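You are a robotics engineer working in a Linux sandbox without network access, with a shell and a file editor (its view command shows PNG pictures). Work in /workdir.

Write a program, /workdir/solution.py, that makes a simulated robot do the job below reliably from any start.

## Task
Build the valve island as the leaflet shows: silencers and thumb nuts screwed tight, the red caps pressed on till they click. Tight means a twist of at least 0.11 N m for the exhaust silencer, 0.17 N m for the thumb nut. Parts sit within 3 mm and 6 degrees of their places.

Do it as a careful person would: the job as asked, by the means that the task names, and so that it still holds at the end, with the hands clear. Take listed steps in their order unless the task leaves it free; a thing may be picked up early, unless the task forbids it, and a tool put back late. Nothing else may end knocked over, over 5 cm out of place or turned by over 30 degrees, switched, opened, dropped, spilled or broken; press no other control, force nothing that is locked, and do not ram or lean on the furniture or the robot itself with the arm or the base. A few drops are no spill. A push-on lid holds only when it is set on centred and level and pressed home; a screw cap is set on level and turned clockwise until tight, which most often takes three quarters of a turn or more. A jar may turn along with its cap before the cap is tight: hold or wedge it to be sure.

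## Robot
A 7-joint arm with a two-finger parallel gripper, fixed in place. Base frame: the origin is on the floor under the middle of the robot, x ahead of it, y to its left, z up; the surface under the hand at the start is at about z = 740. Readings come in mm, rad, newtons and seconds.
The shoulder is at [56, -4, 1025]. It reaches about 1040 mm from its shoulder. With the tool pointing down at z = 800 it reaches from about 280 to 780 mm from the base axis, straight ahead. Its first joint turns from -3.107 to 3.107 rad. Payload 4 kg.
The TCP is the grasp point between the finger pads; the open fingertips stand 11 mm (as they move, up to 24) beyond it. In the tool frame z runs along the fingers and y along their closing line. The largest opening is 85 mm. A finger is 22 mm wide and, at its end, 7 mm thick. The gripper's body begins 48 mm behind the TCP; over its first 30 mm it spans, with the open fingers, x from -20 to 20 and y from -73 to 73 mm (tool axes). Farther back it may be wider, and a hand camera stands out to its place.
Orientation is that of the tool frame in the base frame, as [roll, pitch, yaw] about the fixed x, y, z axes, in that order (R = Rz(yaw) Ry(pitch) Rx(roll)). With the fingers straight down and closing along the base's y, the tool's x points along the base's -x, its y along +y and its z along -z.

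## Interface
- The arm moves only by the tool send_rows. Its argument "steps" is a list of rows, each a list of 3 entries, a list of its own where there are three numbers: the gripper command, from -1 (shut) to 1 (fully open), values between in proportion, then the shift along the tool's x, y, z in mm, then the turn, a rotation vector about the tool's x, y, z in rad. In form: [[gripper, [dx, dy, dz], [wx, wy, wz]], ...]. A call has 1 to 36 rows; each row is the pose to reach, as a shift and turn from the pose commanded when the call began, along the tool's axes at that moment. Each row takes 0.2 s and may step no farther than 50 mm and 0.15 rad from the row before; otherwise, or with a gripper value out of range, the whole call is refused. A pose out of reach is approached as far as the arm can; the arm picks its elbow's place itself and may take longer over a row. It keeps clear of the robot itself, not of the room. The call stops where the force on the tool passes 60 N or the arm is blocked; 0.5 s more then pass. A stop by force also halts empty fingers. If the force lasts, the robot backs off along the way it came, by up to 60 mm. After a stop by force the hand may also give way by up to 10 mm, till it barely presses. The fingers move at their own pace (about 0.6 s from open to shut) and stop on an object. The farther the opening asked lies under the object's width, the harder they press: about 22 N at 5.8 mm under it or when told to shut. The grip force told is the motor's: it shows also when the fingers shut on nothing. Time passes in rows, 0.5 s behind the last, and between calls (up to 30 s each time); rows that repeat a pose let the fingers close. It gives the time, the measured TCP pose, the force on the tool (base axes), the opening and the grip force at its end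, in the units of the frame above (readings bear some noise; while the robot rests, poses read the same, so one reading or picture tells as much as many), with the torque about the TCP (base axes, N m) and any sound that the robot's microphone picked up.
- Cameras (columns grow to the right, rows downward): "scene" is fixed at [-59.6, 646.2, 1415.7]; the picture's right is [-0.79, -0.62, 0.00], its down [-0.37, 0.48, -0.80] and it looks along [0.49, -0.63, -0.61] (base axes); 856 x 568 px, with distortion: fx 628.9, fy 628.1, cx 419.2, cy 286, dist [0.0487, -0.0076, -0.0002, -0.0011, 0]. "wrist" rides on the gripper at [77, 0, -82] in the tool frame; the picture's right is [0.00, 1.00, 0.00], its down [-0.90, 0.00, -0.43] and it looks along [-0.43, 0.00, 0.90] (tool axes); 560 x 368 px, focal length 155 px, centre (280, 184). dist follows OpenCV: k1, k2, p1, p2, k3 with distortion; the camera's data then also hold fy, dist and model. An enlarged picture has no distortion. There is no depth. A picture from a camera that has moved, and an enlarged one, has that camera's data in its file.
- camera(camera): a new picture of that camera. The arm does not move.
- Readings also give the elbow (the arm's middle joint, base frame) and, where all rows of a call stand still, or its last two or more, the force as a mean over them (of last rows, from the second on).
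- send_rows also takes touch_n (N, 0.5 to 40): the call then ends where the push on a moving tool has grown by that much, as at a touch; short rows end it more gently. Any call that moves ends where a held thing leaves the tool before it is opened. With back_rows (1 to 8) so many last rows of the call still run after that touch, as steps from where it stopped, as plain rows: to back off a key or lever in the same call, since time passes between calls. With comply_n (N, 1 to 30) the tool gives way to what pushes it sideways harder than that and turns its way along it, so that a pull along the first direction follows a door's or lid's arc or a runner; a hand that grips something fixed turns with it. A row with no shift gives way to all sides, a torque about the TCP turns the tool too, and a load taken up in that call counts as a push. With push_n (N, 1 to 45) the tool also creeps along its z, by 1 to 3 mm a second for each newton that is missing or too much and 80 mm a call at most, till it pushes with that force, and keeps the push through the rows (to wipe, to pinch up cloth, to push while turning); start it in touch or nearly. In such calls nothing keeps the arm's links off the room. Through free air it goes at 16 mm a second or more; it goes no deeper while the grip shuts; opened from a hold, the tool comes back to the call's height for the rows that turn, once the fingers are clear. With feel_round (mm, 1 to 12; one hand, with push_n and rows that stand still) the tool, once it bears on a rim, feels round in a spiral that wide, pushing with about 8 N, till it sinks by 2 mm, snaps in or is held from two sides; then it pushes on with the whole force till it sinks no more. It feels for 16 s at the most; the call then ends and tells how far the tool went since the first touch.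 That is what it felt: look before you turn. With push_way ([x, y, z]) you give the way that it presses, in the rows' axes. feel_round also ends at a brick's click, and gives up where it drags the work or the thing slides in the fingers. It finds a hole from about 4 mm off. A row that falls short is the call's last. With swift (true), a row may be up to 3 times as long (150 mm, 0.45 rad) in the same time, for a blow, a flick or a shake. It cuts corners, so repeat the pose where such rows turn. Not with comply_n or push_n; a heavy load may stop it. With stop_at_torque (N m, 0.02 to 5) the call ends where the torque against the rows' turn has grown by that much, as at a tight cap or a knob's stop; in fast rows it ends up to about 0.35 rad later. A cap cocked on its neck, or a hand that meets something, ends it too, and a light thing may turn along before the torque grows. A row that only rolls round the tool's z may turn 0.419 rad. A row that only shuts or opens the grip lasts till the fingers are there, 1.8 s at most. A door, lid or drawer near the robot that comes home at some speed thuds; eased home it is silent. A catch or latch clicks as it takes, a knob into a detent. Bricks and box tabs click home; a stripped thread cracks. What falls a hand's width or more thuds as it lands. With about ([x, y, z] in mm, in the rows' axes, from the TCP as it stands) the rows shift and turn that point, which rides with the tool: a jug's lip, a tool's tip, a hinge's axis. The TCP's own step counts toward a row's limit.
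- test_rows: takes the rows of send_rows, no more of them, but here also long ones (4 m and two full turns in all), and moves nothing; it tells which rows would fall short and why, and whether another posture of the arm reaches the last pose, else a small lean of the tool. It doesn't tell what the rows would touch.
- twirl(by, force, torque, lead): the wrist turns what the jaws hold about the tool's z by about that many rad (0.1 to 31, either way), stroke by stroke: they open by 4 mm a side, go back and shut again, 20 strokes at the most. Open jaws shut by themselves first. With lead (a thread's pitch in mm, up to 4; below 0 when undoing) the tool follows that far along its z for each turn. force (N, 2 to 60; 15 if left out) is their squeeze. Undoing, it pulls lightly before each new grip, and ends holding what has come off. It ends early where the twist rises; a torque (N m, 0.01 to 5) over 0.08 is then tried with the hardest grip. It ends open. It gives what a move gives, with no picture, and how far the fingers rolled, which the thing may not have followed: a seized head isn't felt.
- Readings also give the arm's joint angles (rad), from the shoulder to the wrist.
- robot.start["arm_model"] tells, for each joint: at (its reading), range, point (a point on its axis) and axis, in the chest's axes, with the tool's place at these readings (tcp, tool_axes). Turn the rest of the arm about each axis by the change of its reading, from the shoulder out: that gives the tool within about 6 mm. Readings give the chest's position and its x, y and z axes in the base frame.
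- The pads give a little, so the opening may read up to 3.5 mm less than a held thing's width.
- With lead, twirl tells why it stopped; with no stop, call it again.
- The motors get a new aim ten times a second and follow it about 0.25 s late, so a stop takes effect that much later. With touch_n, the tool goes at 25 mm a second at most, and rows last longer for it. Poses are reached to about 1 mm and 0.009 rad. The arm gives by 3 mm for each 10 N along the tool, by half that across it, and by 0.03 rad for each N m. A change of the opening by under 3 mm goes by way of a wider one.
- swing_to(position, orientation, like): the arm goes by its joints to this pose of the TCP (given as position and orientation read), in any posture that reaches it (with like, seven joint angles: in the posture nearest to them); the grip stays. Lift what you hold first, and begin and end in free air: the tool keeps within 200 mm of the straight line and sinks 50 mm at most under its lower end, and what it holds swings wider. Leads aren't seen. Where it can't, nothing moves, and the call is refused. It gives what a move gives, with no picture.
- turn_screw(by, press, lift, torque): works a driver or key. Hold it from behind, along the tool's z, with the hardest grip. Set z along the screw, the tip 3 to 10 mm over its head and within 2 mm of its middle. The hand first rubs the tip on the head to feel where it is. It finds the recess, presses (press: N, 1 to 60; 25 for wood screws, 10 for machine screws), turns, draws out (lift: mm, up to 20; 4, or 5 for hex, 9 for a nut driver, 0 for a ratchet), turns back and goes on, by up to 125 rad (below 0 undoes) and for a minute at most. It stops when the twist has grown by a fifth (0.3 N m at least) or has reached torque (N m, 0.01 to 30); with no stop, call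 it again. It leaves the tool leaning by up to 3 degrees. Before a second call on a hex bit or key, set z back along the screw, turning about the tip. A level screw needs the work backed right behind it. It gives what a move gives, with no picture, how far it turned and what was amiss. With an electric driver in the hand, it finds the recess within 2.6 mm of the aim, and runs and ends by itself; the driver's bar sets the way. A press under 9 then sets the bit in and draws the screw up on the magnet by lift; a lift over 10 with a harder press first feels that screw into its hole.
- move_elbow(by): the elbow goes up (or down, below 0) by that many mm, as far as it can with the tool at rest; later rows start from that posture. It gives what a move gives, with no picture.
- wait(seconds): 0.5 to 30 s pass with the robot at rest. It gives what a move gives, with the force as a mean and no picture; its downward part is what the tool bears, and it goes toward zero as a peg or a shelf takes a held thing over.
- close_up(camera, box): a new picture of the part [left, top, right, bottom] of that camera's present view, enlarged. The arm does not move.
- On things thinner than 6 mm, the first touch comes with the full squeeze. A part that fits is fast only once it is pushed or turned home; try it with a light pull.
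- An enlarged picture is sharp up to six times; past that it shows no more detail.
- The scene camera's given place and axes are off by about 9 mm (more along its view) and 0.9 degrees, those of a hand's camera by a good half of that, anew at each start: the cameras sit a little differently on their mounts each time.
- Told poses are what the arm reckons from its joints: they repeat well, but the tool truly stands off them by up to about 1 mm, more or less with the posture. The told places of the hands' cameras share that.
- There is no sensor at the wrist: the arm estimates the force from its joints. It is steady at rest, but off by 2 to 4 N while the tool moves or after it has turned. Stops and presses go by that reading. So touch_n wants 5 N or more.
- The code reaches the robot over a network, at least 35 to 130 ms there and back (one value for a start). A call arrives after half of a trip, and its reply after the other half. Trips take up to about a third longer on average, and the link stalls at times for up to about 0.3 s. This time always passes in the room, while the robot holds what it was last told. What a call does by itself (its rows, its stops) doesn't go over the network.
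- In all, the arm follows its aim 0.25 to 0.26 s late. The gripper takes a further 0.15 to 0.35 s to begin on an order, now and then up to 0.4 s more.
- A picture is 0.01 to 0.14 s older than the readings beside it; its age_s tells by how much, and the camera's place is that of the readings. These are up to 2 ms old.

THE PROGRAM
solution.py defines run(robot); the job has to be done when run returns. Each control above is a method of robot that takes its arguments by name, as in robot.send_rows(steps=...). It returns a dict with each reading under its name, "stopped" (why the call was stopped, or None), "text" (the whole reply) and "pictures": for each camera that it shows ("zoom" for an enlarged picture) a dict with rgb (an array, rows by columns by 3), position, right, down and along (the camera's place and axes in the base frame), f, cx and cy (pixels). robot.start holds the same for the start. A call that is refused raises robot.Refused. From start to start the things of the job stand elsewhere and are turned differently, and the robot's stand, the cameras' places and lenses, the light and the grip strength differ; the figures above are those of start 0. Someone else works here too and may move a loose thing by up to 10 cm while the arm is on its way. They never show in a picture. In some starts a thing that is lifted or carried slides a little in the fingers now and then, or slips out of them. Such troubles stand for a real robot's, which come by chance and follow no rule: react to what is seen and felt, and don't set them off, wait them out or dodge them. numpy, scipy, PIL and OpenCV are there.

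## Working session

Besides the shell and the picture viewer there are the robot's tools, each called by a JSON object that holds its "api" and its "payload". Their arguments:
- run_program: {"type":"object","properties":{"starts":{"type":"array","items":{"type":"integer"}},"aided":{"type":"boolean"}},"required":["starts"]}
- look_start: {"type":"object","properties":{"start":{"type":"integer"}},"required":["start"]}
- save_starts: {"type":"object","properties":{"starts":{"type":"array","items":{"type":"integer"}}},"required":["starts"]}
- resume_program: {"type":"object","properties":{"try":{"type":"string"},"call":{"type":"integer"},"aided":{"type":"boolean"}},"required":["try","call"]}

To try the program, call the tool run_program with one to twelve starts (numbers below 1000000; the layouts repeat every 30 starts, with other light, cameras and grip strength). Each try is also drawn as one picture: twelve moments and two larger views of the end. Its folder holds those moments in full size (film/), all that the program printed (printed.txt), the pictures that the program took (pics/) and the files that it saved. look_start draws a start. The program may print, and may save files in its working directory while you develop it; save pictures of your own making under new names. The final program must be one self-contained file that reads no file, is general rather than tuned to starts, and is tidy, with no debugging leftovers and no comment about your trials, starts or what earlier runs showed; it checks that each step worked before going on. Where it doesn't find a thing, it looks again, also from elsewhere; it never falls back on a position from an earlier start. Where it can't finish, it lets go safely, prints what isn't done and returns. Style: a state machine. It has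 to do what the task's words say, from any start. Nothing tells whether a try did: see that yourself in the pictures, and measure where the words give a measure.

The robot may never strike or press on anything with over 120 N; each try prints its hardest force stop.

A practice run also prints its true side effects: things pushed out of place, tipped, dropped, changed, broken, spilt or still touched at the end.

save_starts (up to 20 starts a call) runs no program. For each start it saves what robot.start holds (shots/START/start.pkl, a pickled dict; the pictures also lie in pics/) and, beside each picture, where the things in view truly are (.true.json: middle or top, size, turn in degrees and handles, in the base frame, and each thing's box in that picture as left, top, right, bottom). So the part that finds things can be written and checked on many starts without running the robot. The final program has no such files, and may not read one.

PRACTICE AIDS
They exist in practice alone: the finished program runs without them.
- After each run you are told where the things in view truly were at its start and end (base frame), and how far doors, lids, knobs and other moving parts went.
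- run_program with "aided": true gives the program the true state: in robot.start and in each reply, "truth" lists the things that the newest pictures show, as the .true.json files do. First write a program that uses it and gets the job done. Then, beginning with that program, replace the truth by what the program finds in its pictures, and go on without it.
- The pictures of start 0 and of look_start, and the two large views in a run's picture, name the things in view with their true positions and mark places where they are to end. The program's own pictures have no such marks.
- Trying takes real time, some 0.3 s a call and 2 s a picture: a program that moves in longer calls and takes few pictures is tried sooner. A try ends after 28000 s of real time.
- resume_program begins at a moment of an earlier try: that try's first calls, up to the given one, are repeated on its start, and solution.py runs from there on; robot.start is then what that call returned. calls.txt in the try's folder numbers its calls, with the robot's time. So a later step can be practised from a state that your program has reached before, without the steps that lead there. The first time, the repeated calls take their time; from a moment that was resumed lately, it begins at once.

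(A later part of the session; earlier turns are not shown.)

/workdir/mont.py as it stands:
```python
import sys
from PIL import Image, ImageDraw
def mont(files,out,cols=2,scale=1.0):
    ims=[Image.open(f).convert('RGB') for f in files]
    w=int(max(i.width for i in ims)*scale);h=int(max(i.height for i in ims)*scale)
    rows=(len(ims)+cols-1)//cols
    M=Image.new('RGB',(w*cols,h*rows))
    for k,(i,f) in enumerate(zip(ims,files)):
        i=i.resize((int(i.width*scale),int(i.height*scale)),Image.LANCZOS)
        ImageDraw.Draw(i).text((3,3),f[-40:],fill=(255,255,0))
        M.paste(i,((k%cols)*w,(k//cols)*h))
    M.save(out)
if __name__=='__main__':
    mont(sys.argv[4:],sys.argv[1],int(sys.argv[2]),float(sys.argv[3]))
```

View /workdir/tmp/a.png

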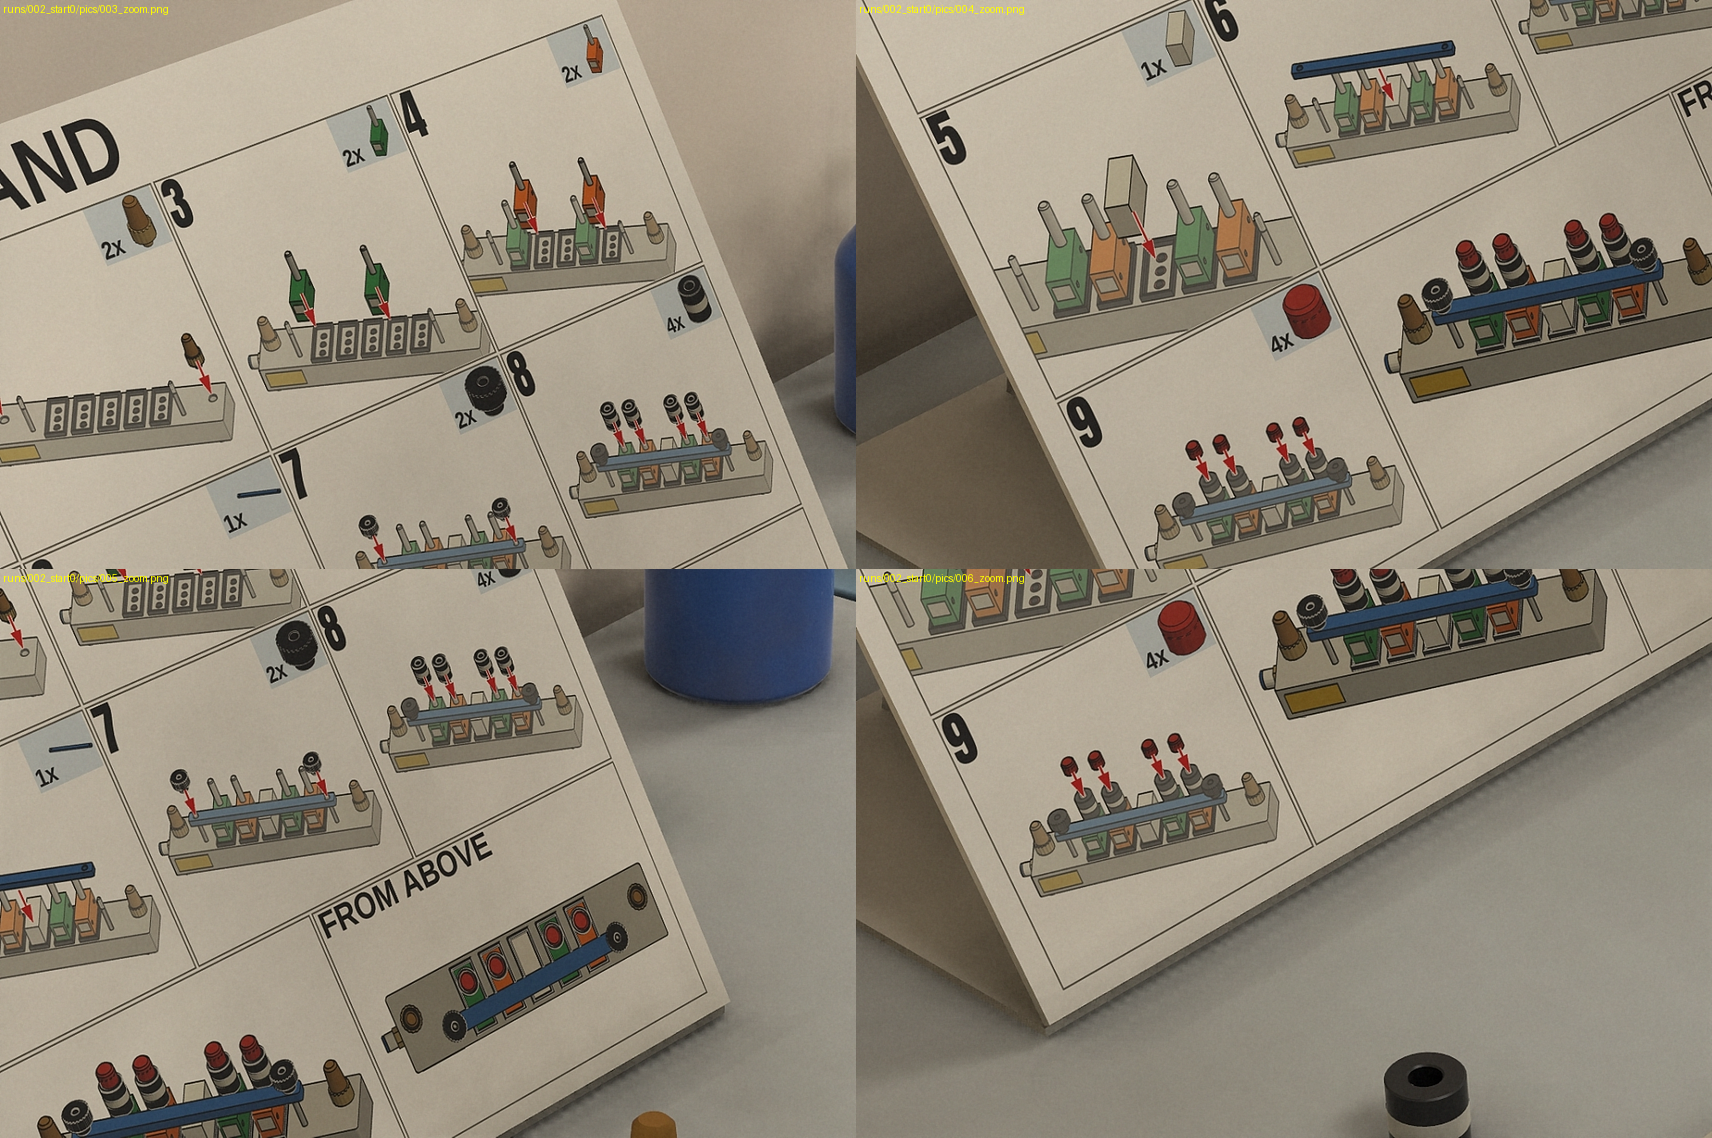

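View /workdir/tmp/b.png

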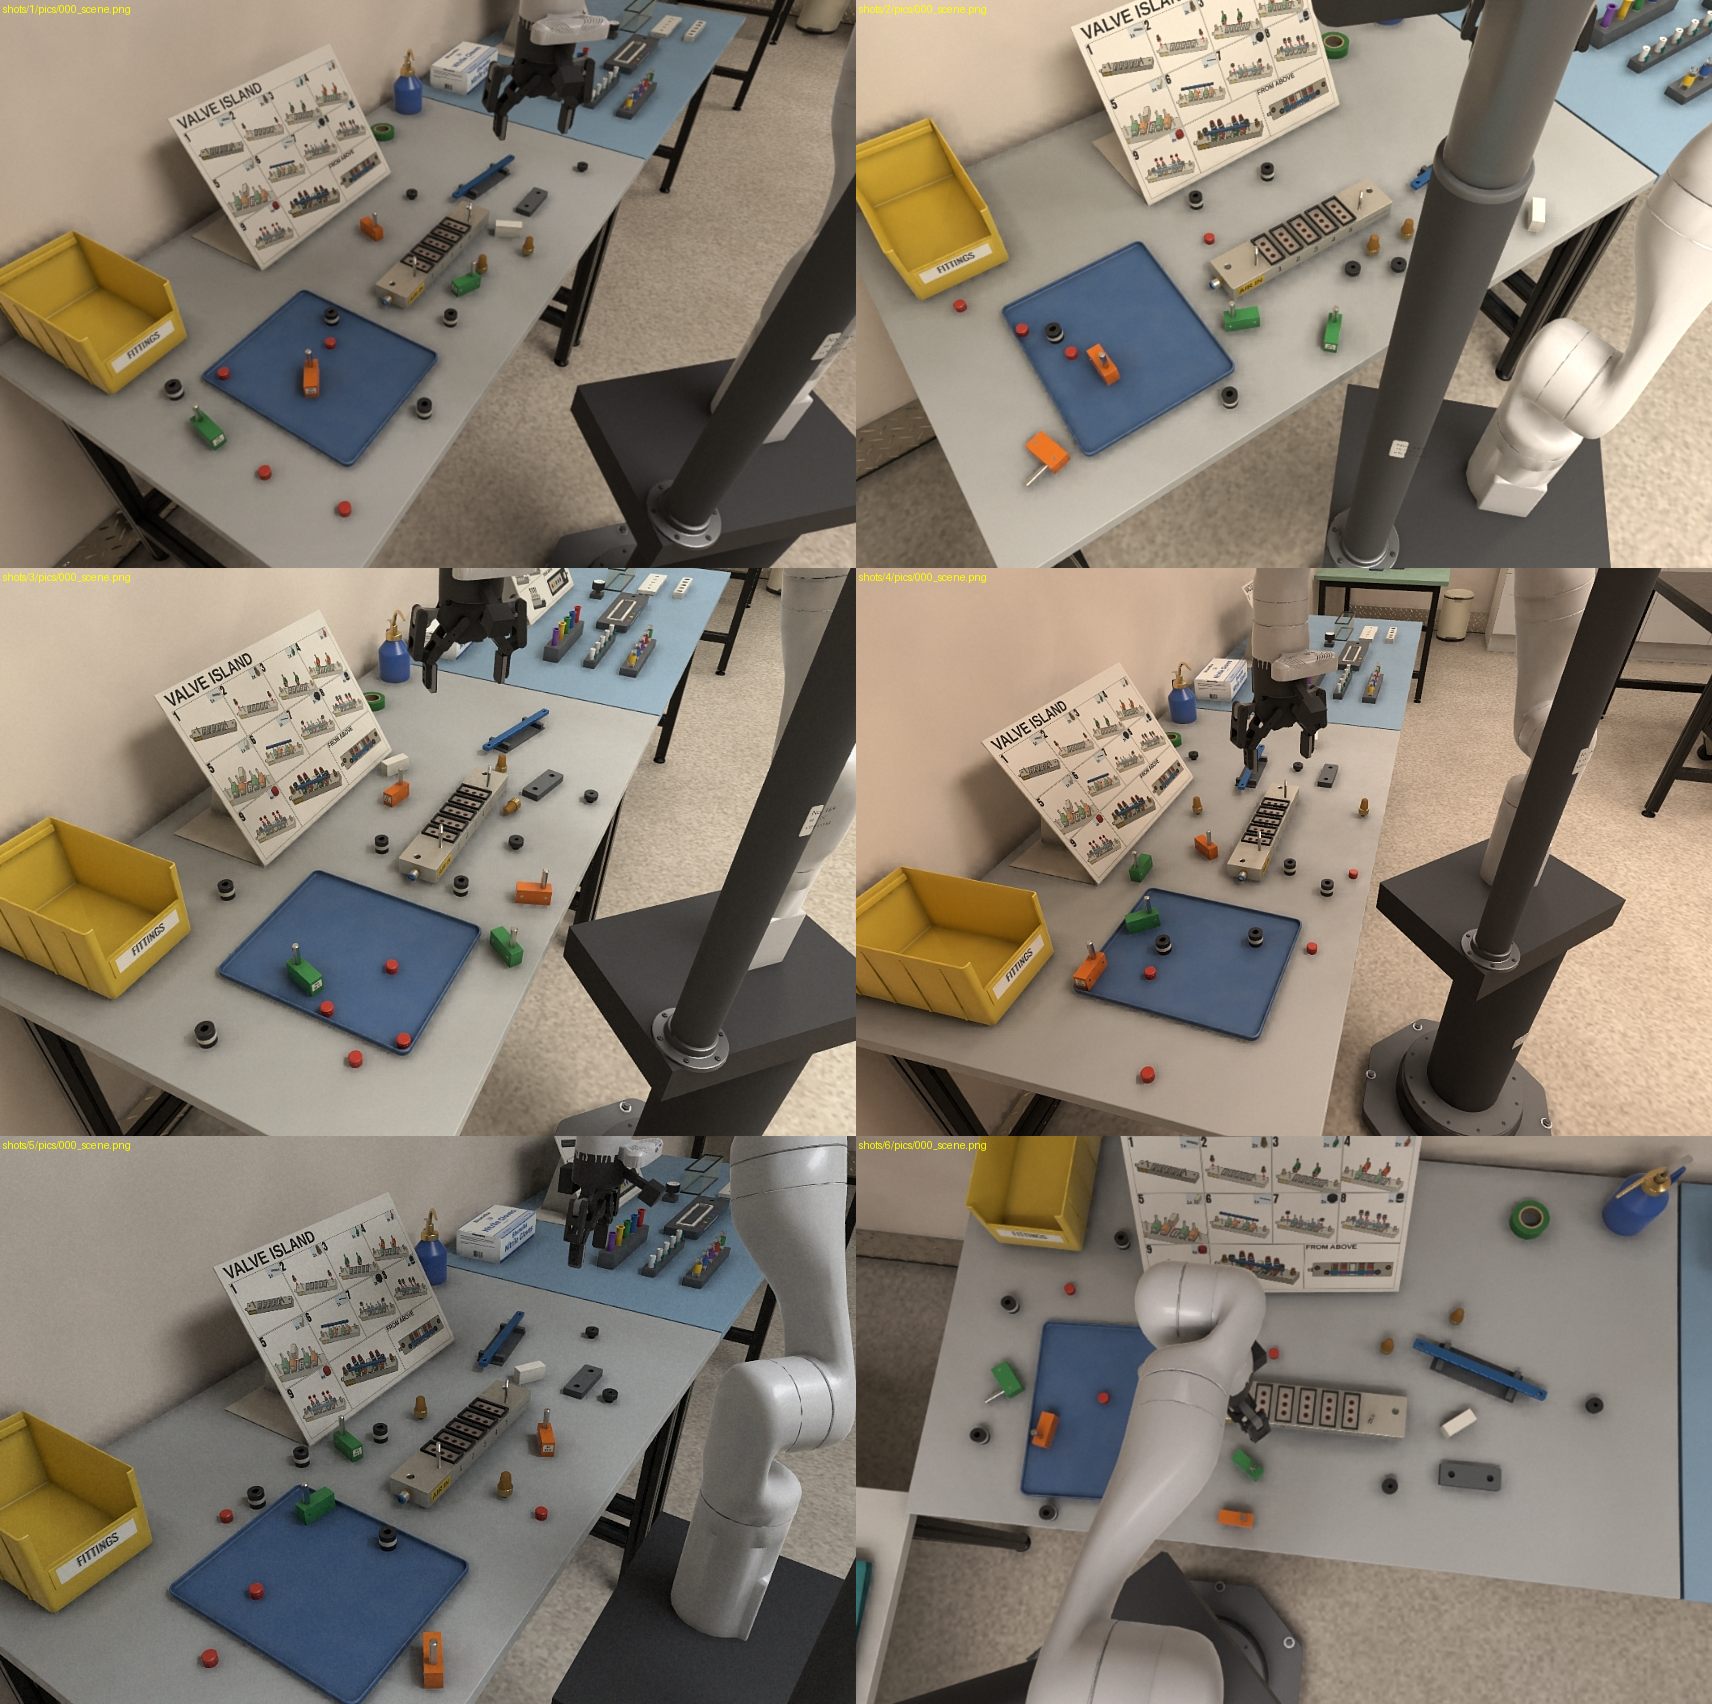

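View /workdir/tmp/c.png

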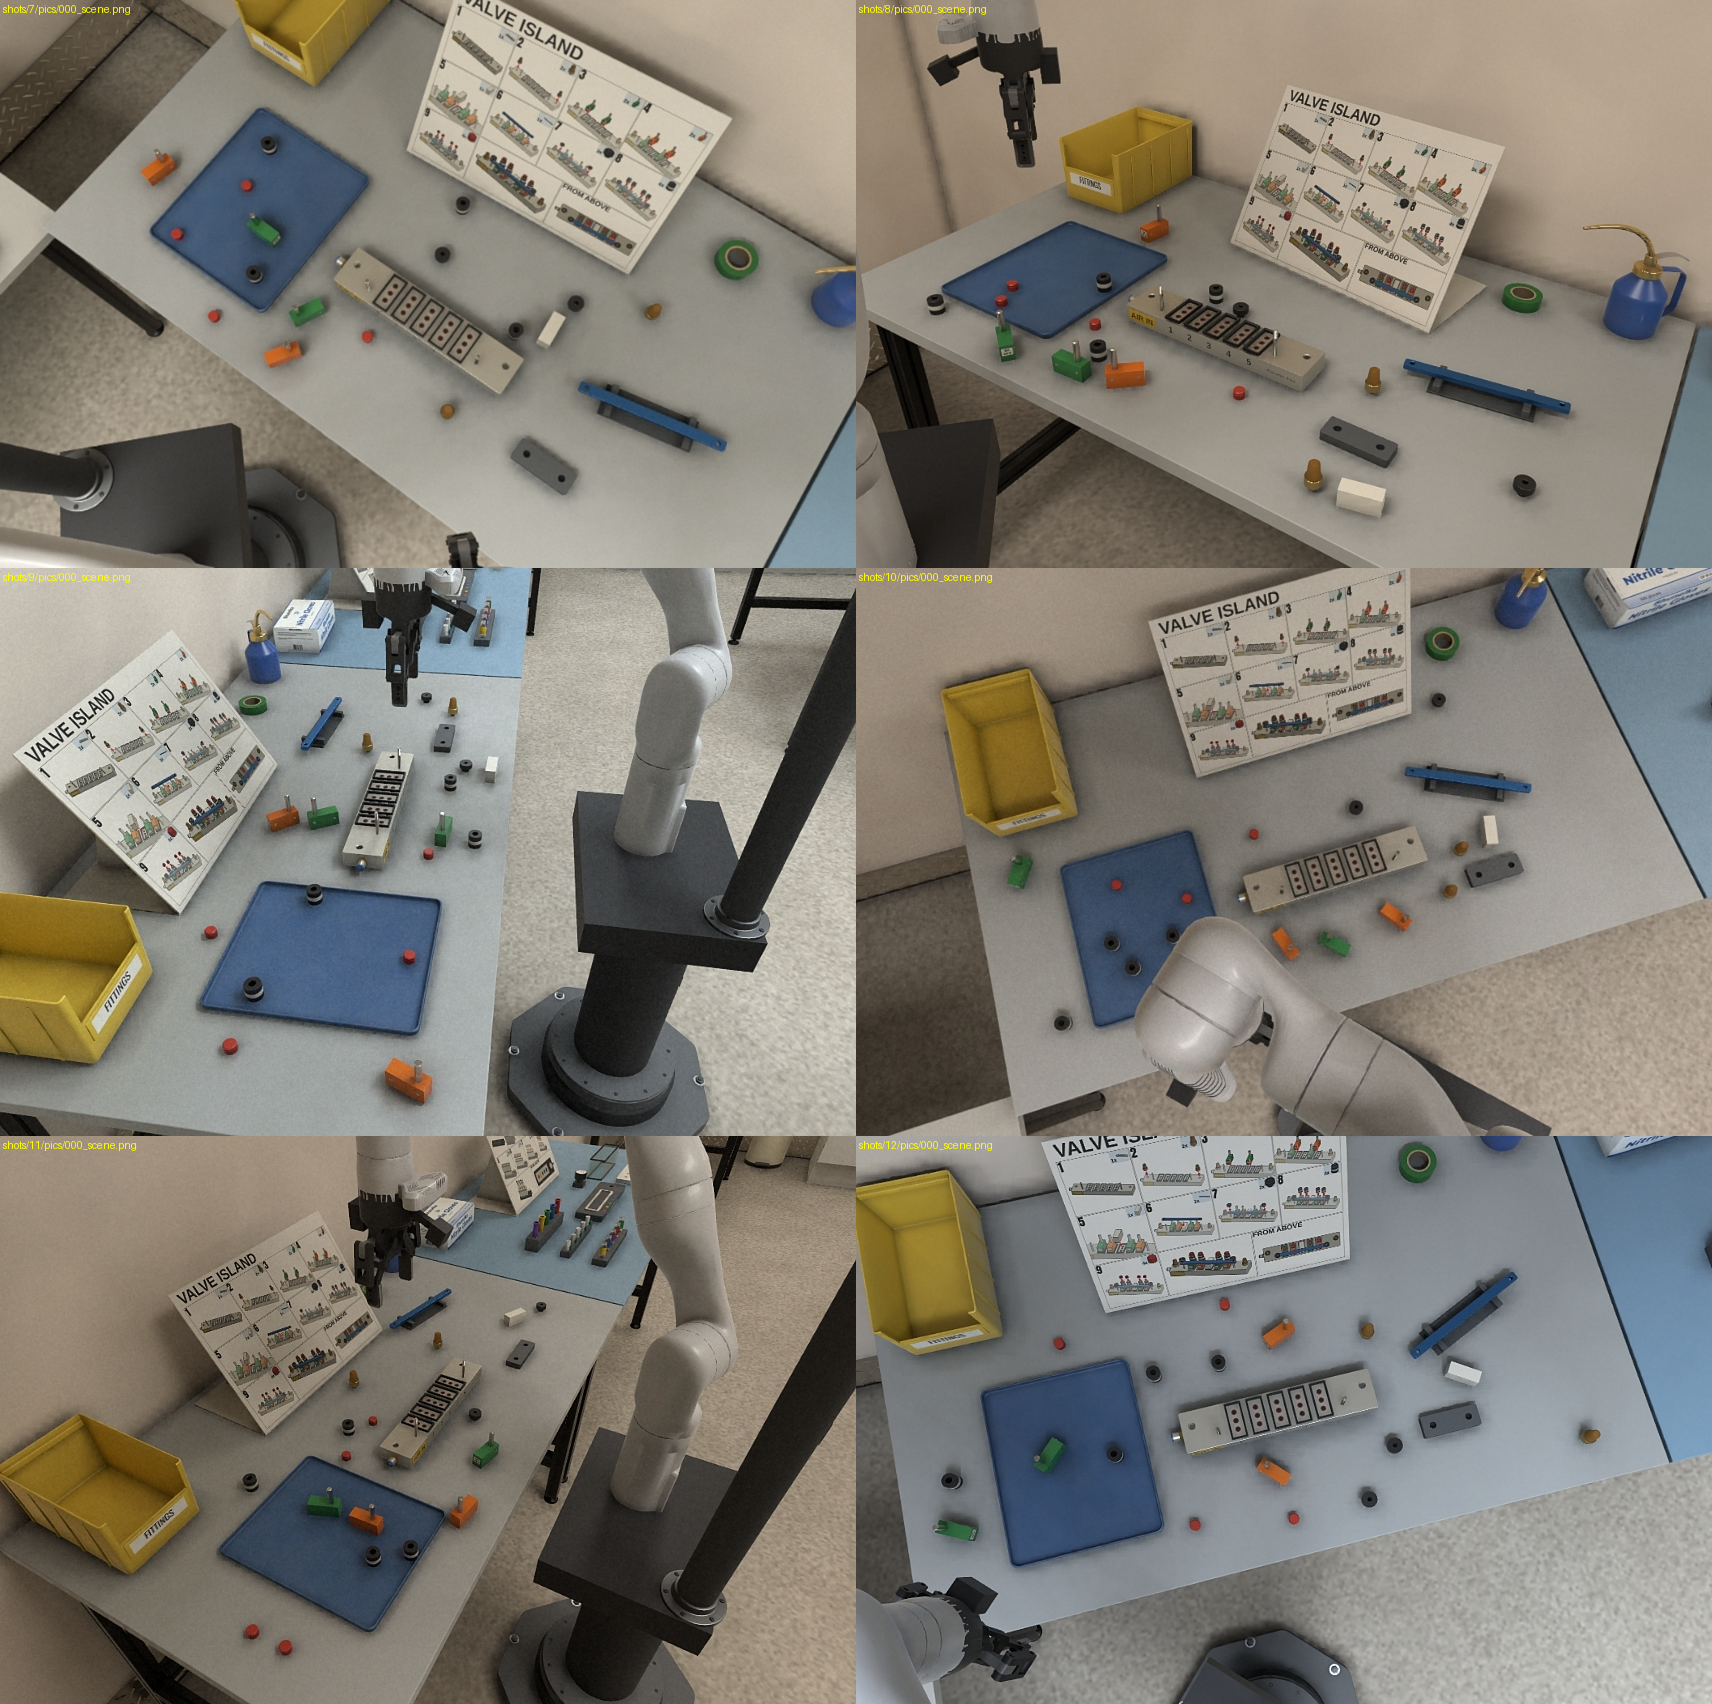

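View /workdir/tmp/d.png

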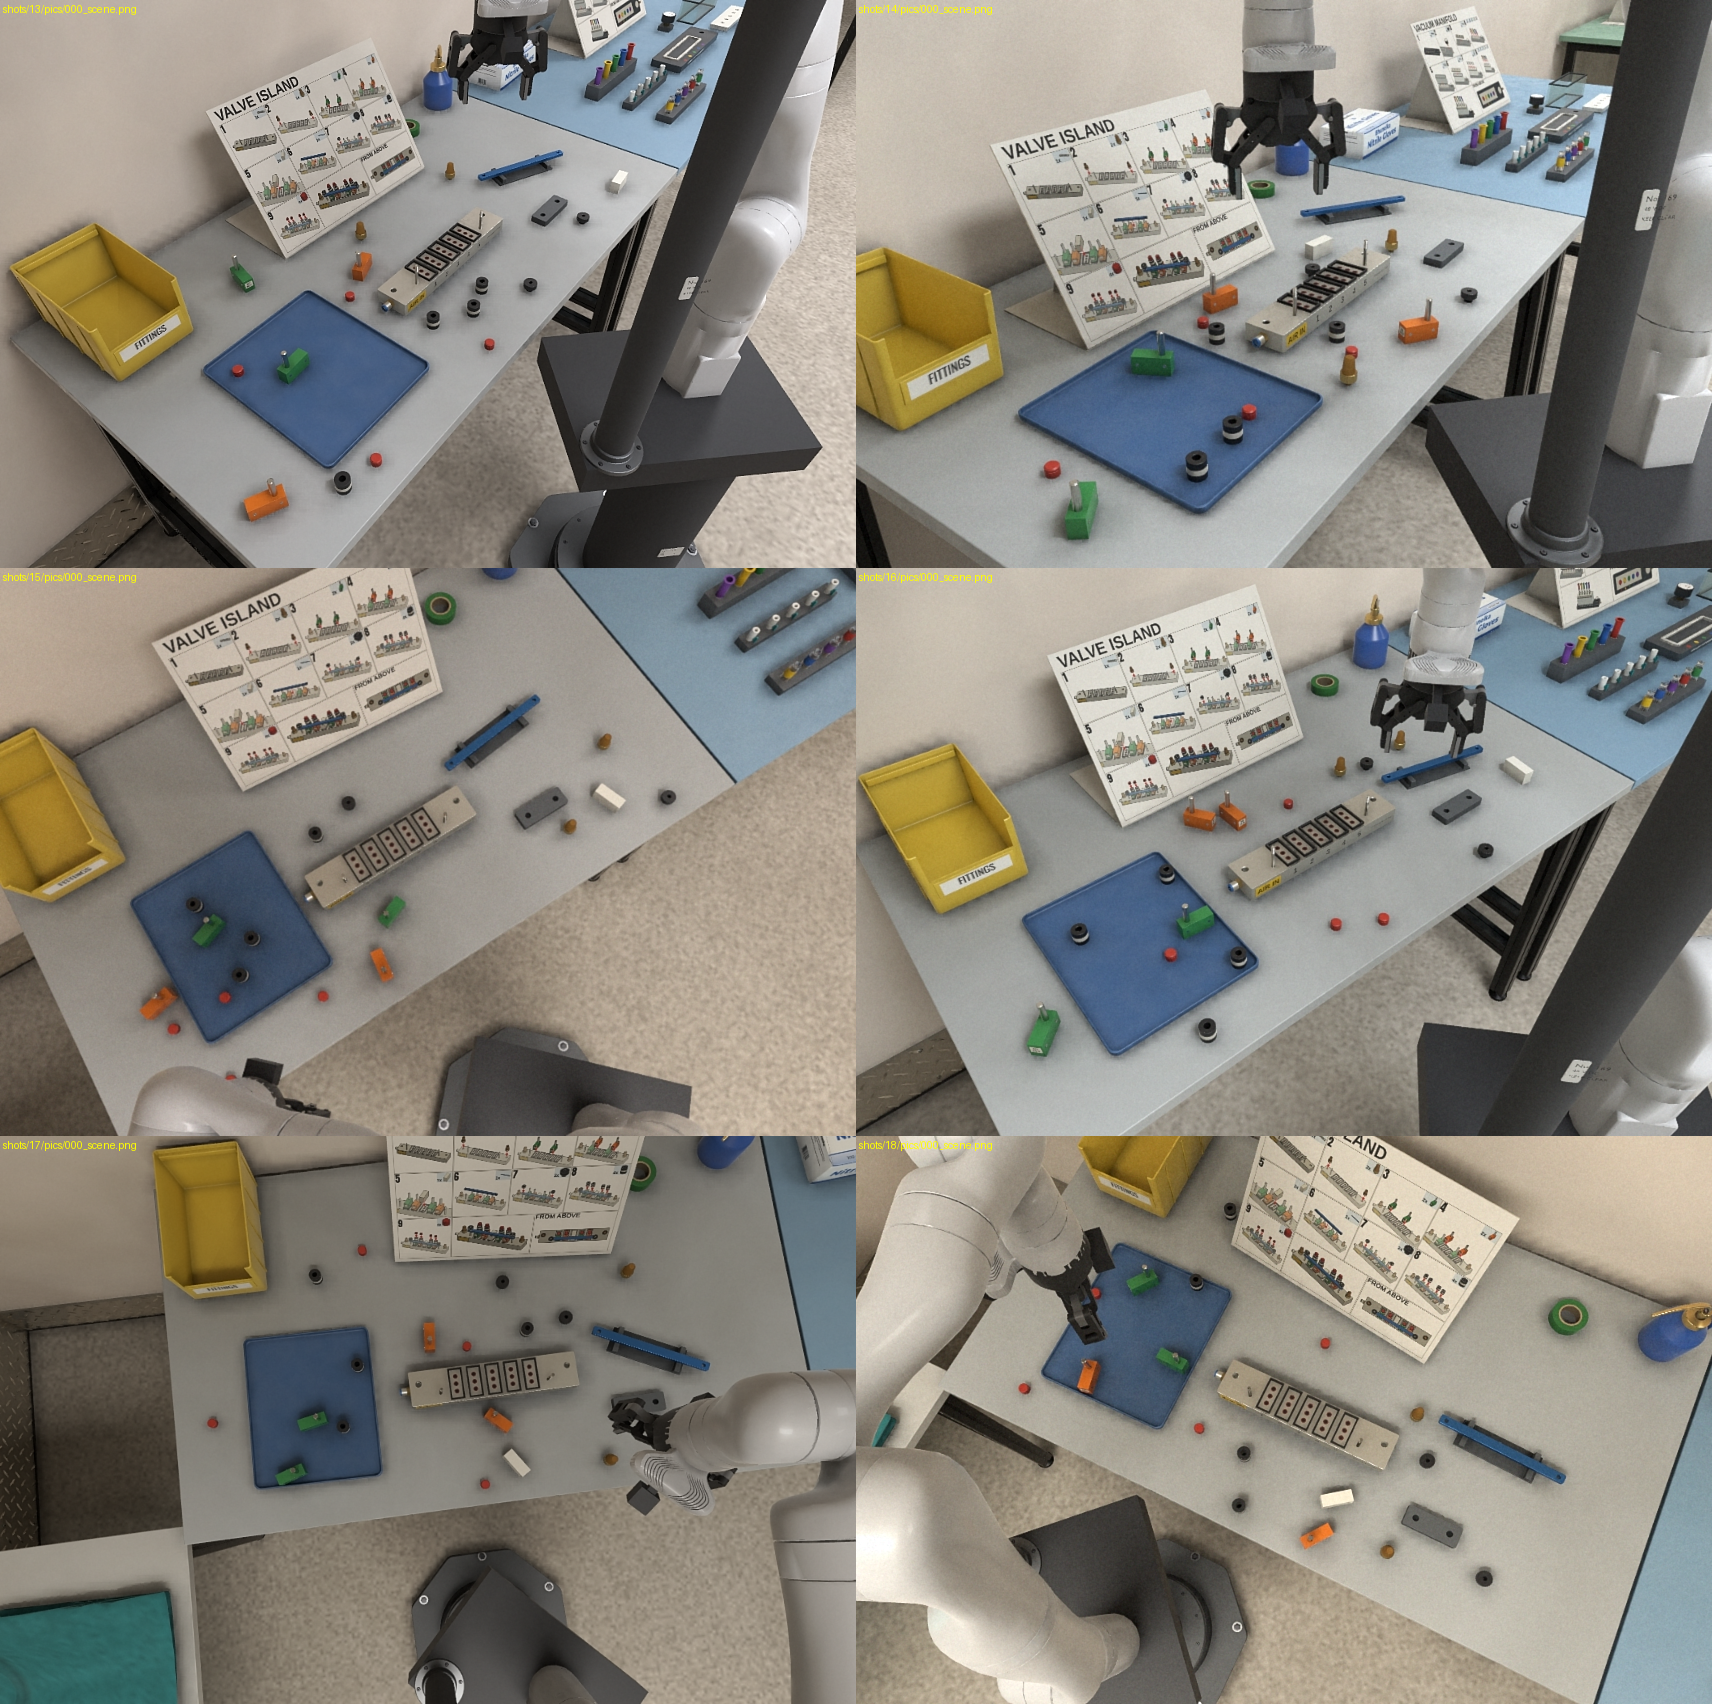

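```bash
cd /workdir; cat > tmp/ls.py <<'EOF'
import json,pickle,numpy as np
np.set_printoptions(precision=2,suppress=True,linewidth=200)
for s in range(20):
    st=pickle.load(open(f'shots/{s}/start.pkl','rb'))
    T={}
    for c in('scene','wrist'):
        for t in json.load(open(f'shots/{s}/pics/000_{c}.true.json'))['things']:
            T[(t['name'],tuple(t['centre']))]=t
    p=st['pictures']
    print(s,st['position'],st['orientation'],'sh',np.array(st['arm_model']['point'][1])+st['chest position'],'cam',p['scene']['position'],p['scene']['f'],'wr',p['wrist']['f'],p['wrist']['rgb'].shape,p['wrist'].get('dist'),len(T))
    for t in T.values():
        if t['tilt']!=0: print('    ',{k:v for k,v in t.items() if k!='box'})
EOF
python3 tmp/ls.py
```

```text
0 [347.7, -300.9, 1068.7] [3.141, 0.0, -3.14] sh [  56.3   -3.8 1024.7] cam [ -59.6  646.2 1415.7] 628.9 wr 155.1 (368, 560, 3) None 16
1 [365.1, 263.4, 1079.0] [-3.141, 0.0, 3.141] sh [  62.9   -4.8 1024.9] cam [-335.   594.4 1471.2] 584.1 wr 155.1 (368, 560, 3) None 16
2 [454.0, 73.1, 1093.1] [3.141, 0.0, 3.142] sh [  57.    -4.5 1024.9] cam [-354.   235.5 1691.3] 749.1 wr 155.1 (368, 560, 3) None 16
     {'name': 'orange air valve', 'centre': [-30.0, 604.0, 750.0], 'size': [20.0, 52.0, 62.0], 'yaw': -24.0, 'tilt': 90, 'foot_top_z': [740.0, 760.0]}
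3 [311.6, 338.8, 1079.6] [3.14, 0.0, 3.14] sh [  64.3   -3.3 1024.8] cam [-423.8  642.2 1427.9] 664.5 wr 155.1 (368, 560, 3) None 16
4 [222.8, 399.9, 1020.7] [3.14, 0.0, -3.141] sh [  64.9   -2.  1024.9] cam [-414.9  766.2 1400.3] 535.1 wr 155.1 (368, 560, 3) None 16
5 [396.2, -349.7, 995.4] [3.141, 0.0, -3.14] sh [  56.2   -3.9 1024.9] cam [  18.1  662.1 1401.6] 710.2 wr 155.1 (368, 560, 3) None 16
6 [364.6, 280.2, 1010.6] [3.142, 0.0, 3.141] sh [  63.1   -4.4 1024.9] cam [ 277.8   57.4 1875.4] 726.6 wr 155.1 (368, 560, 3) None 16
     {'name': 'green air valve', 'centre': [118.0, 592.0, 750.0], 'size': [20.0, 52.0, 62.0], 'yaw': 0.0, 'tilt': 90, 'foot_top_z': [740.0, 760.0]}
7 [454.1, -70.9, 1097.1] [3.142, 0.002, 3.14] sh [  60.6   -5.3 1024.7] cam [ 414.2   13.  1885.4] 759.7 wr 155.1 (368, 560, 3) None 16
8 [239.0, 401.0, 1038.9] [3.142, 0.0, 3.14] sh [  65.    -2.4 1024.9] cam [ 327.2 -584.4 1414.1] 759.7 wr 155.1 (368, 560, 3) None 16
9 [454.6, 51.0, 1023.9] [-3.141, 0.0, 3.141] sh [  56.7   -4.5 1024.7] cam [ 296.1  899.  1424.9] 631.6 wr 155.1 (368, 560, 3) None 16
10 [76.2, 368.2, 1087.1] [-3.141, 0.0, 3.14] sh [  65.5   -0.3 1024.6] cam [  75.9  308.9 1862. ] 654.6 wr 155.1 (368, 560, 3) None 16
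11 [485.8, 95.1, 1076.6] [-3.141, 0.0, -3.14] sh [  57.8   -4.8 1024.7] cam [  64.5  763.5 1513. ] 564.4 wr 155.1 (368, 560, 3) None 16
12 [120.0, 443.7, 1067.1] [3.14, 0.0, 3.141] sh [  65.3   -0.2 1024.7] cam [ 335.3  208.9 1895.5] 726.0 wr 155.1 (368, 560, 3) None 16
13 [360.3, 285.8, 1095.5] [-3.141, 0.0, -3.141] sh [  63.3   -4.2 1024.6] cam [-514.   500.4 1553.9] 617.4 wr 155.1 (368, 560, 3) None 16
14 [241.8, 390.9, 1009.7] [3.141, 0.0, -3.141] sh [  64.9   -2.4 1024.7] cam [-566.   531.5 1287.1] 759.7 wr 155.1 (368, 560, 3) None 16
15 [25.0, 459.2, 1015.3] [-3.141, 0.0, -3.141] sh [  65.4    0.4 1025. ] cam [ 130.4  307.7 1850.8] 643.2 wr 155.1 (368, 560, 3) None 16
16 [445.4, 251.9, 991.8] [3.141, 0.0, 3.141] sh [  61.3   -5.2 1024.7] cam [-362.7  358.9 1564. ] 682.9 wr 155.1 (368, 560, 3) None 16
17 [421.1, 202.8, 1094.4] [-3.142, 0.0, -3.141] sh [  60.    -5.4 1024.8] cam [ 195.6  397.5 1870.2] 595.5 wr 155.1 (368, 560, 3) None 16
18 [226.6, 400.0, 1078.4] [-3.141, 0.0, 3.141] sh [  65.    -2.5 1024.8] cam [ 342.9  -13.5 1829.3] 644.2 wr 155.1 (368, 560, 3) None 16
19 [481.8, 252.3, 1048.4] [3.141, 0.001, -3.141] sh [  61.4   -5.2 1024.7] cam [ 102.9  756.  1464.3] 667.3 wr 155.1 (368, 560, 3) None 16
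```

```bash
cd /workdir; cat > tmp/ls2.py <<'EOF'
import json,pickle,numpy as np
np.set_printoptions(precision=2,suppress=True,linewidth=200)
for s in range(20):
    st=pickle.load(open(f'shots/{s}/start.pkl','rb'))
    T={}
    for c in('scene','wrist'):
        for t in json.load(open(f'shots/{s}/pics/000_{c}.true.json'))['things']:
            T[(t['name'],tuple(t['centre']))]=t
    print(s,st['joint angles'])
    print('   ','; '.join(f"{t['name'].split()[0][:5]}{t['name'].split()[-1][:3]} {t['centre'][0]:.0f},{t['centre'][1]:.0f},{t['foot_top_z'][0]:.0f} r{np.hypot(*t['centre'][:2]):.0f}"+(f" T{t['tilt']}" if t['tilt'] else '') for t in T.values()))
EOF
python3 tmp/ls2.py; python3 mont.py tmp/a.png 3 1 shots/{1,2,3,4,5,6,7,8,9,10,11,12}/pics/000_wrist.png; cat shots/3/pics/000_wrist.json; python3 -c "import cv2,scipy,numpy;print(cv2.__version__,scipy.__version__,numpy.__version__)"; pip list 2>/dev/null; free -g
```

```text
0 [-0.803, 0.257, 0.01, 1.485, -0.003, 1.4, -2.327]
    greenval 286,63,740 r293; solencoi 583,130,744 r597; greenval 533,179,744 r562; solencoi 552,409,740 r687; orangval 412,207,744 r461; solencoi 582,14,740 r582; orangval 355,-7,740 r355; solencoi 326,382,740 r502; blankblo 392,-499,740 r635; clampbar 508,-410,756 r653; coilcap 611,202,744 r644; coilcap 610,249,744 r659; coilcap 759,137,740 r771; coilcap 627,383,740 r735; exhausil 618,-243,740 r664; thumbnut 482,-617,740 r783
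1 [0.545, 0.232, -0.213, 1.494, 0.049, 1.422, 2.382]
    greenval 190,765,740 r788; solencoi 376,573,744 r685; greenval 411,326,740 r525; solencoi 162,460,740 r488; orangval 249,617,744 r665; solencoi 335,375,740 r503; orangval 611,467,740 r769; solencoi 275,818,740 r863; blankblo 554,196,740 r588; clampbar 750,186,756 r773; coilcap 293,748,744 r803; coilcap 321,581,744 r664; coilcap 111,691,740 r700; coilcap 37,593,740 r594; exhausil 451,284,740 r533; thumbnut 723,361,740 r808
2 [-0.579, 0.401, -1.138, 1.442, 0.363, 1.527, 2.599]
    greenval 236,248,740 r342; solencoi 456,511,740 r685; greenval 235,386,740 r452; solencoi 105,375,740 r389; orangval 122,563,744 r576; solencoi 543,405,740 r677; orangval -30,604,740 r605 T90; solencoi 161,650,744 r670; blankblo 524,-50,740 r526; clampbar 633,84,756 r639; coilcap 188,810,740 r832; coilcap 136,617,744 r632; coilcap 160,701,744 r719; coilcap 384,471,740 r608; exhausil 450,156,740 r476; thumbnut 360,234,740 r429
3 [0.904, 0.265, -0.033, 1.438, 0.009, 1.436, 2.204]
    greenval 173,602,744 r626; solencoi 123,731,740 r741; greenval 143,327,740 r357; solencoi 383,683,740 r783; orangval 231,242,740 r335; solencoi 421,428,740 r600; orangval 558,362,740 r665; solencoi 283,340,740 r442; blankblo 655,335,740 r736; clampbar 710,49,756 r712; coilcap 41,507,744 r509; coilcap 159,487,744 r512; coilcap 117,585,744 r597; coilcap 38,568,740 r569; exhausil 583,141,740 r600; thumbnut 360,211,740 r417
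4 [1.178, 0.318, -0.003, 1.557, 0.002, 1.265, 1.96]
    greenval 268,635,744 r689; solencoi 274,345,740 r441; greenval 409,591,740 r719; solencoi 200,624,744 r655; orangval 204,736,744 r764; solencoi 189,318,740 r370; orangval 409,458,740 r614; solencoi 142,490,744 r510; blankblo 713,4,740 r713; clampbar 655,223,756 r692; coilcap 161,660,744 r679; coilcap 8,717,740 r717; coilcap 84,418,740 r426; coilcap 203,248,740 r320; exhausil 550,415,740 r689; thumbnut 795,321,740 r857
5 [-0.778, 0.457, 0.047, 1.428, -0.023, 1.257, -2.313]
    greenval 608,1,740 r608; solencoi 587,-54,740 r589; greenval 555,137,744 r572; solencoi 640,165,740 r661; orangval 361,-178,740 r402; solencoi 436,133,744 r456; orangval 287,254,740 r383; solencoi 650,60,740 r653; blankblo 473,-345,740 r585; clampbar 571,-426,756 r712; coilcap 653,211,740 r686; coilcap 295,-30,740 r297; coilcap 497,382,740 r627; coilcap 520,287,744 r594; exhausil 567,-137,740 r583; thumbnut 327,-355,740 r483
6 [0.618, 0.293, -0.162, 1.632, 0.051, 1.218, 2.351]
    greenval 349,235,740 r421; solencoi 49,539,740 r541; greenval 118,592,740 r604 T90; solencoi 62,371,740 r376; orangval 135,480,744 r499; solencoi 211,693,740 r724; orangval 283,181,740 r336; solencoi 423,671,740 r793; blankblo 652,79,740 r657; clampbar 737,125,756 r748; coilcap 511,423,740 r663; coilcap 499,356,740 r613; coilcap 303,657,740 r724; coilcap 237,468,744 r525; exhausil 648,247,740 r693; thumbnut 841,-34,740 r842
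7 [0.108, 0.209, 0.374, 1.466, -0.077, 1.478, -2.878]
    greenval 246,511,744 r567; solencoi 571,505,740 r762; greenval 297,365,740 r471; solencoi 223,441,744 r494; orangval 253,304,740 r396; solencoi 269,665,744 r717; orangval 86,652,740 r658; solencoi 612,281,740 r673; blankblo 666,274,740 r720; clampbar 782,119,756 r791; coilcap 225,600,744 r641; coilcap 152,385,740 r414; coilcap 384,312,740 r495; coilcap 106,532,744 r542; exhausil 486,175,740 r517; thumbnut 523,425,740 r674
8 [1.138, 0.325, -0.012, 1.489, 0.003, 1.328, 1.99]
    greenval 263,291,740 r392; solencoi 315,501,744 r592; greenval 171,363,740 r401; solencoi 300,321,740 r439; orangval 414,673,740 r790; solencoi 62,489,740 r493; orangval 334,255,740 r420; solencoi 490,439,740 r658; blankblo 583,-20,740 r583; clampbar 811,132,756 r822; coilcap 297,398,740 r497; coilcap 157,484,744 r509; coilcap 482,197,740 r521; coilcap 171,528,744 r555; exhausil 664,169,740 r685; thumbnut 779,-39,740 r780
9 [-0.623, 0.431, -1.084, 1.632, 0.391, 1.318, 2.62]
    greenval 610,39,740 r611; solencoi 570,231,744 r615; greenval 395,45,740 r398; solencoi 598,415,744 r728; orangval 376,511,740 r634; solencoi 340,56,740 r345; orangval 679,52,740 r681; solencoi 402,-106,740 r416; blankblo 328,-160,740 r365; clampbar 702,-285,756 r758; coilcap 700,320,740 r770; coilcap 413,99,740 r425; coilcap 600,494,740 r777; coilcap 407,326,744 r521; exhausil 587,-213,740 r624; thumbnut 499,-449,740 r671
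10 [1.524, 0.138, 0.002, 1.578, 0.0, 1.428, 1.618]
    greenval 116,835,740 r843; solencoi 65,576,744 r580; greenval 258,298,740 r394; solencoi 83,628,744 r633; orangval 219,370,740 r430; solencoi 142,544,744 r562; orangval 348,227,740 r415; solencoi -63,630,740 r633; blankblo 564,147,740 r583; clampbar 635,219,756 r672; coilcap 368,512,740 r631; coilcap 76,377,740 r385; coilcap 174,677,744 r699; coilcap 210,558,744 r596; exhausil 511,177,740 r541; thumbnut 496,373,740 r621
11 [-0.431, 0.487, -1.066, 1.375, 0.422, 1.522, 2.539]
    greenval 324,55,740 r329; solencoi 341,305,744 r457; greenval 510,298,744 r591; solencoi 589,113,740 r600; orangval 432,291,744 r521; solencoi 660,312,740 r730; orangval 301,194,740 r358; solencoi 387,342,744 r516; blankblo 450,-406,740 r606; clampbar 668,-331,756 r746; coilcap 419,517,740 r665; coilcap 561,69,740 r565; coilcap 474,521,740 r704; coilcap 553,174,740 r580; exhausil 566,-221,740 r608; thumbnut 388,-39,740 r390
12 [1.529, 0.328, 0.138, 1.393, -0.045, 1.424, 1.749]
    greenval 304,591,744 r665; solencoi 357,506,744 r619; greenval 135,648,740 r662; solencoi 570,446,740 r724; orangval 463,276,740 r539; solencoi 193,700,740 r726; orangval 663,386,740 r767; solencoi 500,526,740 r726; blankblo 761,95,740 r767; clampbar 848,141,756 r860; coilcap 663,492,740 r826; coilcap 328,339,740 r472; coilcap 465,687,740 r830; coilcap 416,211,740 r466; exhausil 742,264,740 r788; thumbnut 503,125,740 r518
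13 [0.675, 0.248, -0.11, 1.414, 0.026, 1.48, 2.356]
    greenval 363,735,740 r820; solencoi 215,397,740 r451; greenval 137,634,744 r649; solencoi 235,322,740 r399; orangval 368,513,740 r631; solencoi -74,560,740 r565; orangval -91,662,740 r668; solencoi 291,296,740 r415; blankblo 577,-64,740 r581; clampbar 664,135,756 r678; coilcap 298,539,740 r616; coilcap 155,308,740 r345; coilcap 145,723,744 r737; coilcap -40,512,740 r514; exhausil 658,300,740 r723; thumbnut 283,207,740 r351
14 [1.138, 0.325, 0.007, 1.585, -0.002, 1.232, 2.011]
    greenval 40,625,740 r626; solencoi 362,458,740 r584; greenval 293,548,744 r621; solencoi 137,462,744 r482; orangval 461,442,740 r639; solencoi 82,508,744 r515; orangval 320,176,740 r365; solencoi 337,290,740 r445; blankblo 621,251,740 r670; clampbar 792,143,756 r805; coilcap 290,281,740 r404; coilcap 117,661,740 r671; coilcap 175,438,744 r472; coilcap 407,473,740 r624; exhausil 226,302,740 r377; thumbnut 542,280,740 r610
15 [1.628, 0.389, -0.023, 1.471, 0.009, 1.281, 1.491]
    greenval 233,693,744 r731; solencoi 236,619,744 r662; greenval 330,399,740 r518; solencoi 439,564,740 r715; orangval 101,738,740 r745; solencoi 173,620,744 r644; orangval 239,395,740 r462; solencoi 270,732,744 r780; blankblo 617,67,740 r621; clampbar 700,294,756 r759; coilcap 133,636,744 r650; coilcap 67,703,740 r706; coilcap 169,479,740 r508; coilcap 11,589,740 r589; exhausil 723,90,740 r729; thumbnut 509,522,740 r729
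16 [0.258, 0.452, -0.483, 1.51, 0.218, 1.232, 2.37]
    greenval 77,711,740 r715; solencoi 238,717,744 r755; greenval 279,554,744 r620; solencoi 372,619,744 r722; orangval 527,539,740 r754; solencoi 225,479,744 r529; orangval 510,594,740 r783; solencoi 107,501,740 r512; blankblo 723,28,740 r724; clampbar 717,185,756 r740; coilcap 313,344,740 r465; coilcap 333,273,740 r431; coilcap 222,578,744 r619; coilcap 581,447,740 r733; exhausil 681,359,740 r770; thumbnut 499,106,740 r510
17 [0.003, 0.319, -0.717, 1.401, 0.208, 1.497, 2.431]
    greenval 75,614,744 r619; solencoi 400,819,740 r911; greenval 176,645,744 r669; solencoi 203,594,744 r628; orangval 389,371,740 r538; solencoi 311,646,744 r717; orangval 438,570,740 r719; solencoi 564,433,740 r711; blankblo 346,297,740 r456; clampbar 672,227,756 r709; coilcap 58,795,740 r797; coilcap 498,782,740 r927; coilcap 470,504,740 r689; coilcap 279,318,740 r423; exhausil 771,348,740 r846; thumbnut 611,526,740 r806
18 [1.133, 0.295, -0.056, 1.403, 0.017, 1.443, 1.953]
    greenval 284,581,744 r647; solencoi 375,551,744 r667; greenval 290,419,744 r510; solencoi 479,671,740 r824; orangval 145,438,744 r461; solencoi 356,220,740 r418; orangval 425,50,740 r428; solencoi 320,139,740 r349; blankblo 478,97,740 r488; clampbar 768,86,756 r773; coilcap 31,459,740 r460; coilcap 558,366,740 r667; coilcap 197,592,744 r624; coilcap 297,290,740 r415; exhausil 525,-11,740 r525; thumbnut 657,-101,740 r665
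19 [0.284, 0.478, -0.424, 1.269, 0.194, 1.431, 2.449]
    greenval 287,182,740 r340; solencoi 536,187,744 r568; greenval 507,426,740 r662; solencoi 270,320,740 r419; orangval 444,191,744 r483; solencoi 561,315,744 r643; orangval 303,14,740 r303; solencoi 357,238,744 r429; blankblo 310,-189,740 r363; clampbar 594,-417,756 r726; coilcap 555,402,740 r685; coilcap 646,276,740 r702; coilcap 593,244,744 r641; coilcap 368,140,744 r394; exhausil 316,-147,740 r349; thumbnut 534,-262,740 r595
{"position": [234.1, 338.7, 1160.7], "right": [0.0004, 1.0, 0.0006], "down": [0.9027, -0.0006, 0.4303], "along": [0.4303, 0.0004, -0.9027], "f": 155.1, "cx": 280.0, "cy": 184.0, "age_s": 0.046}4.12.0 1.16.1 2.3.5
               total        used        free      shared  buff/cache   available
Mem:               3           0           3           0           0           3
Swap:              0           0           0
```

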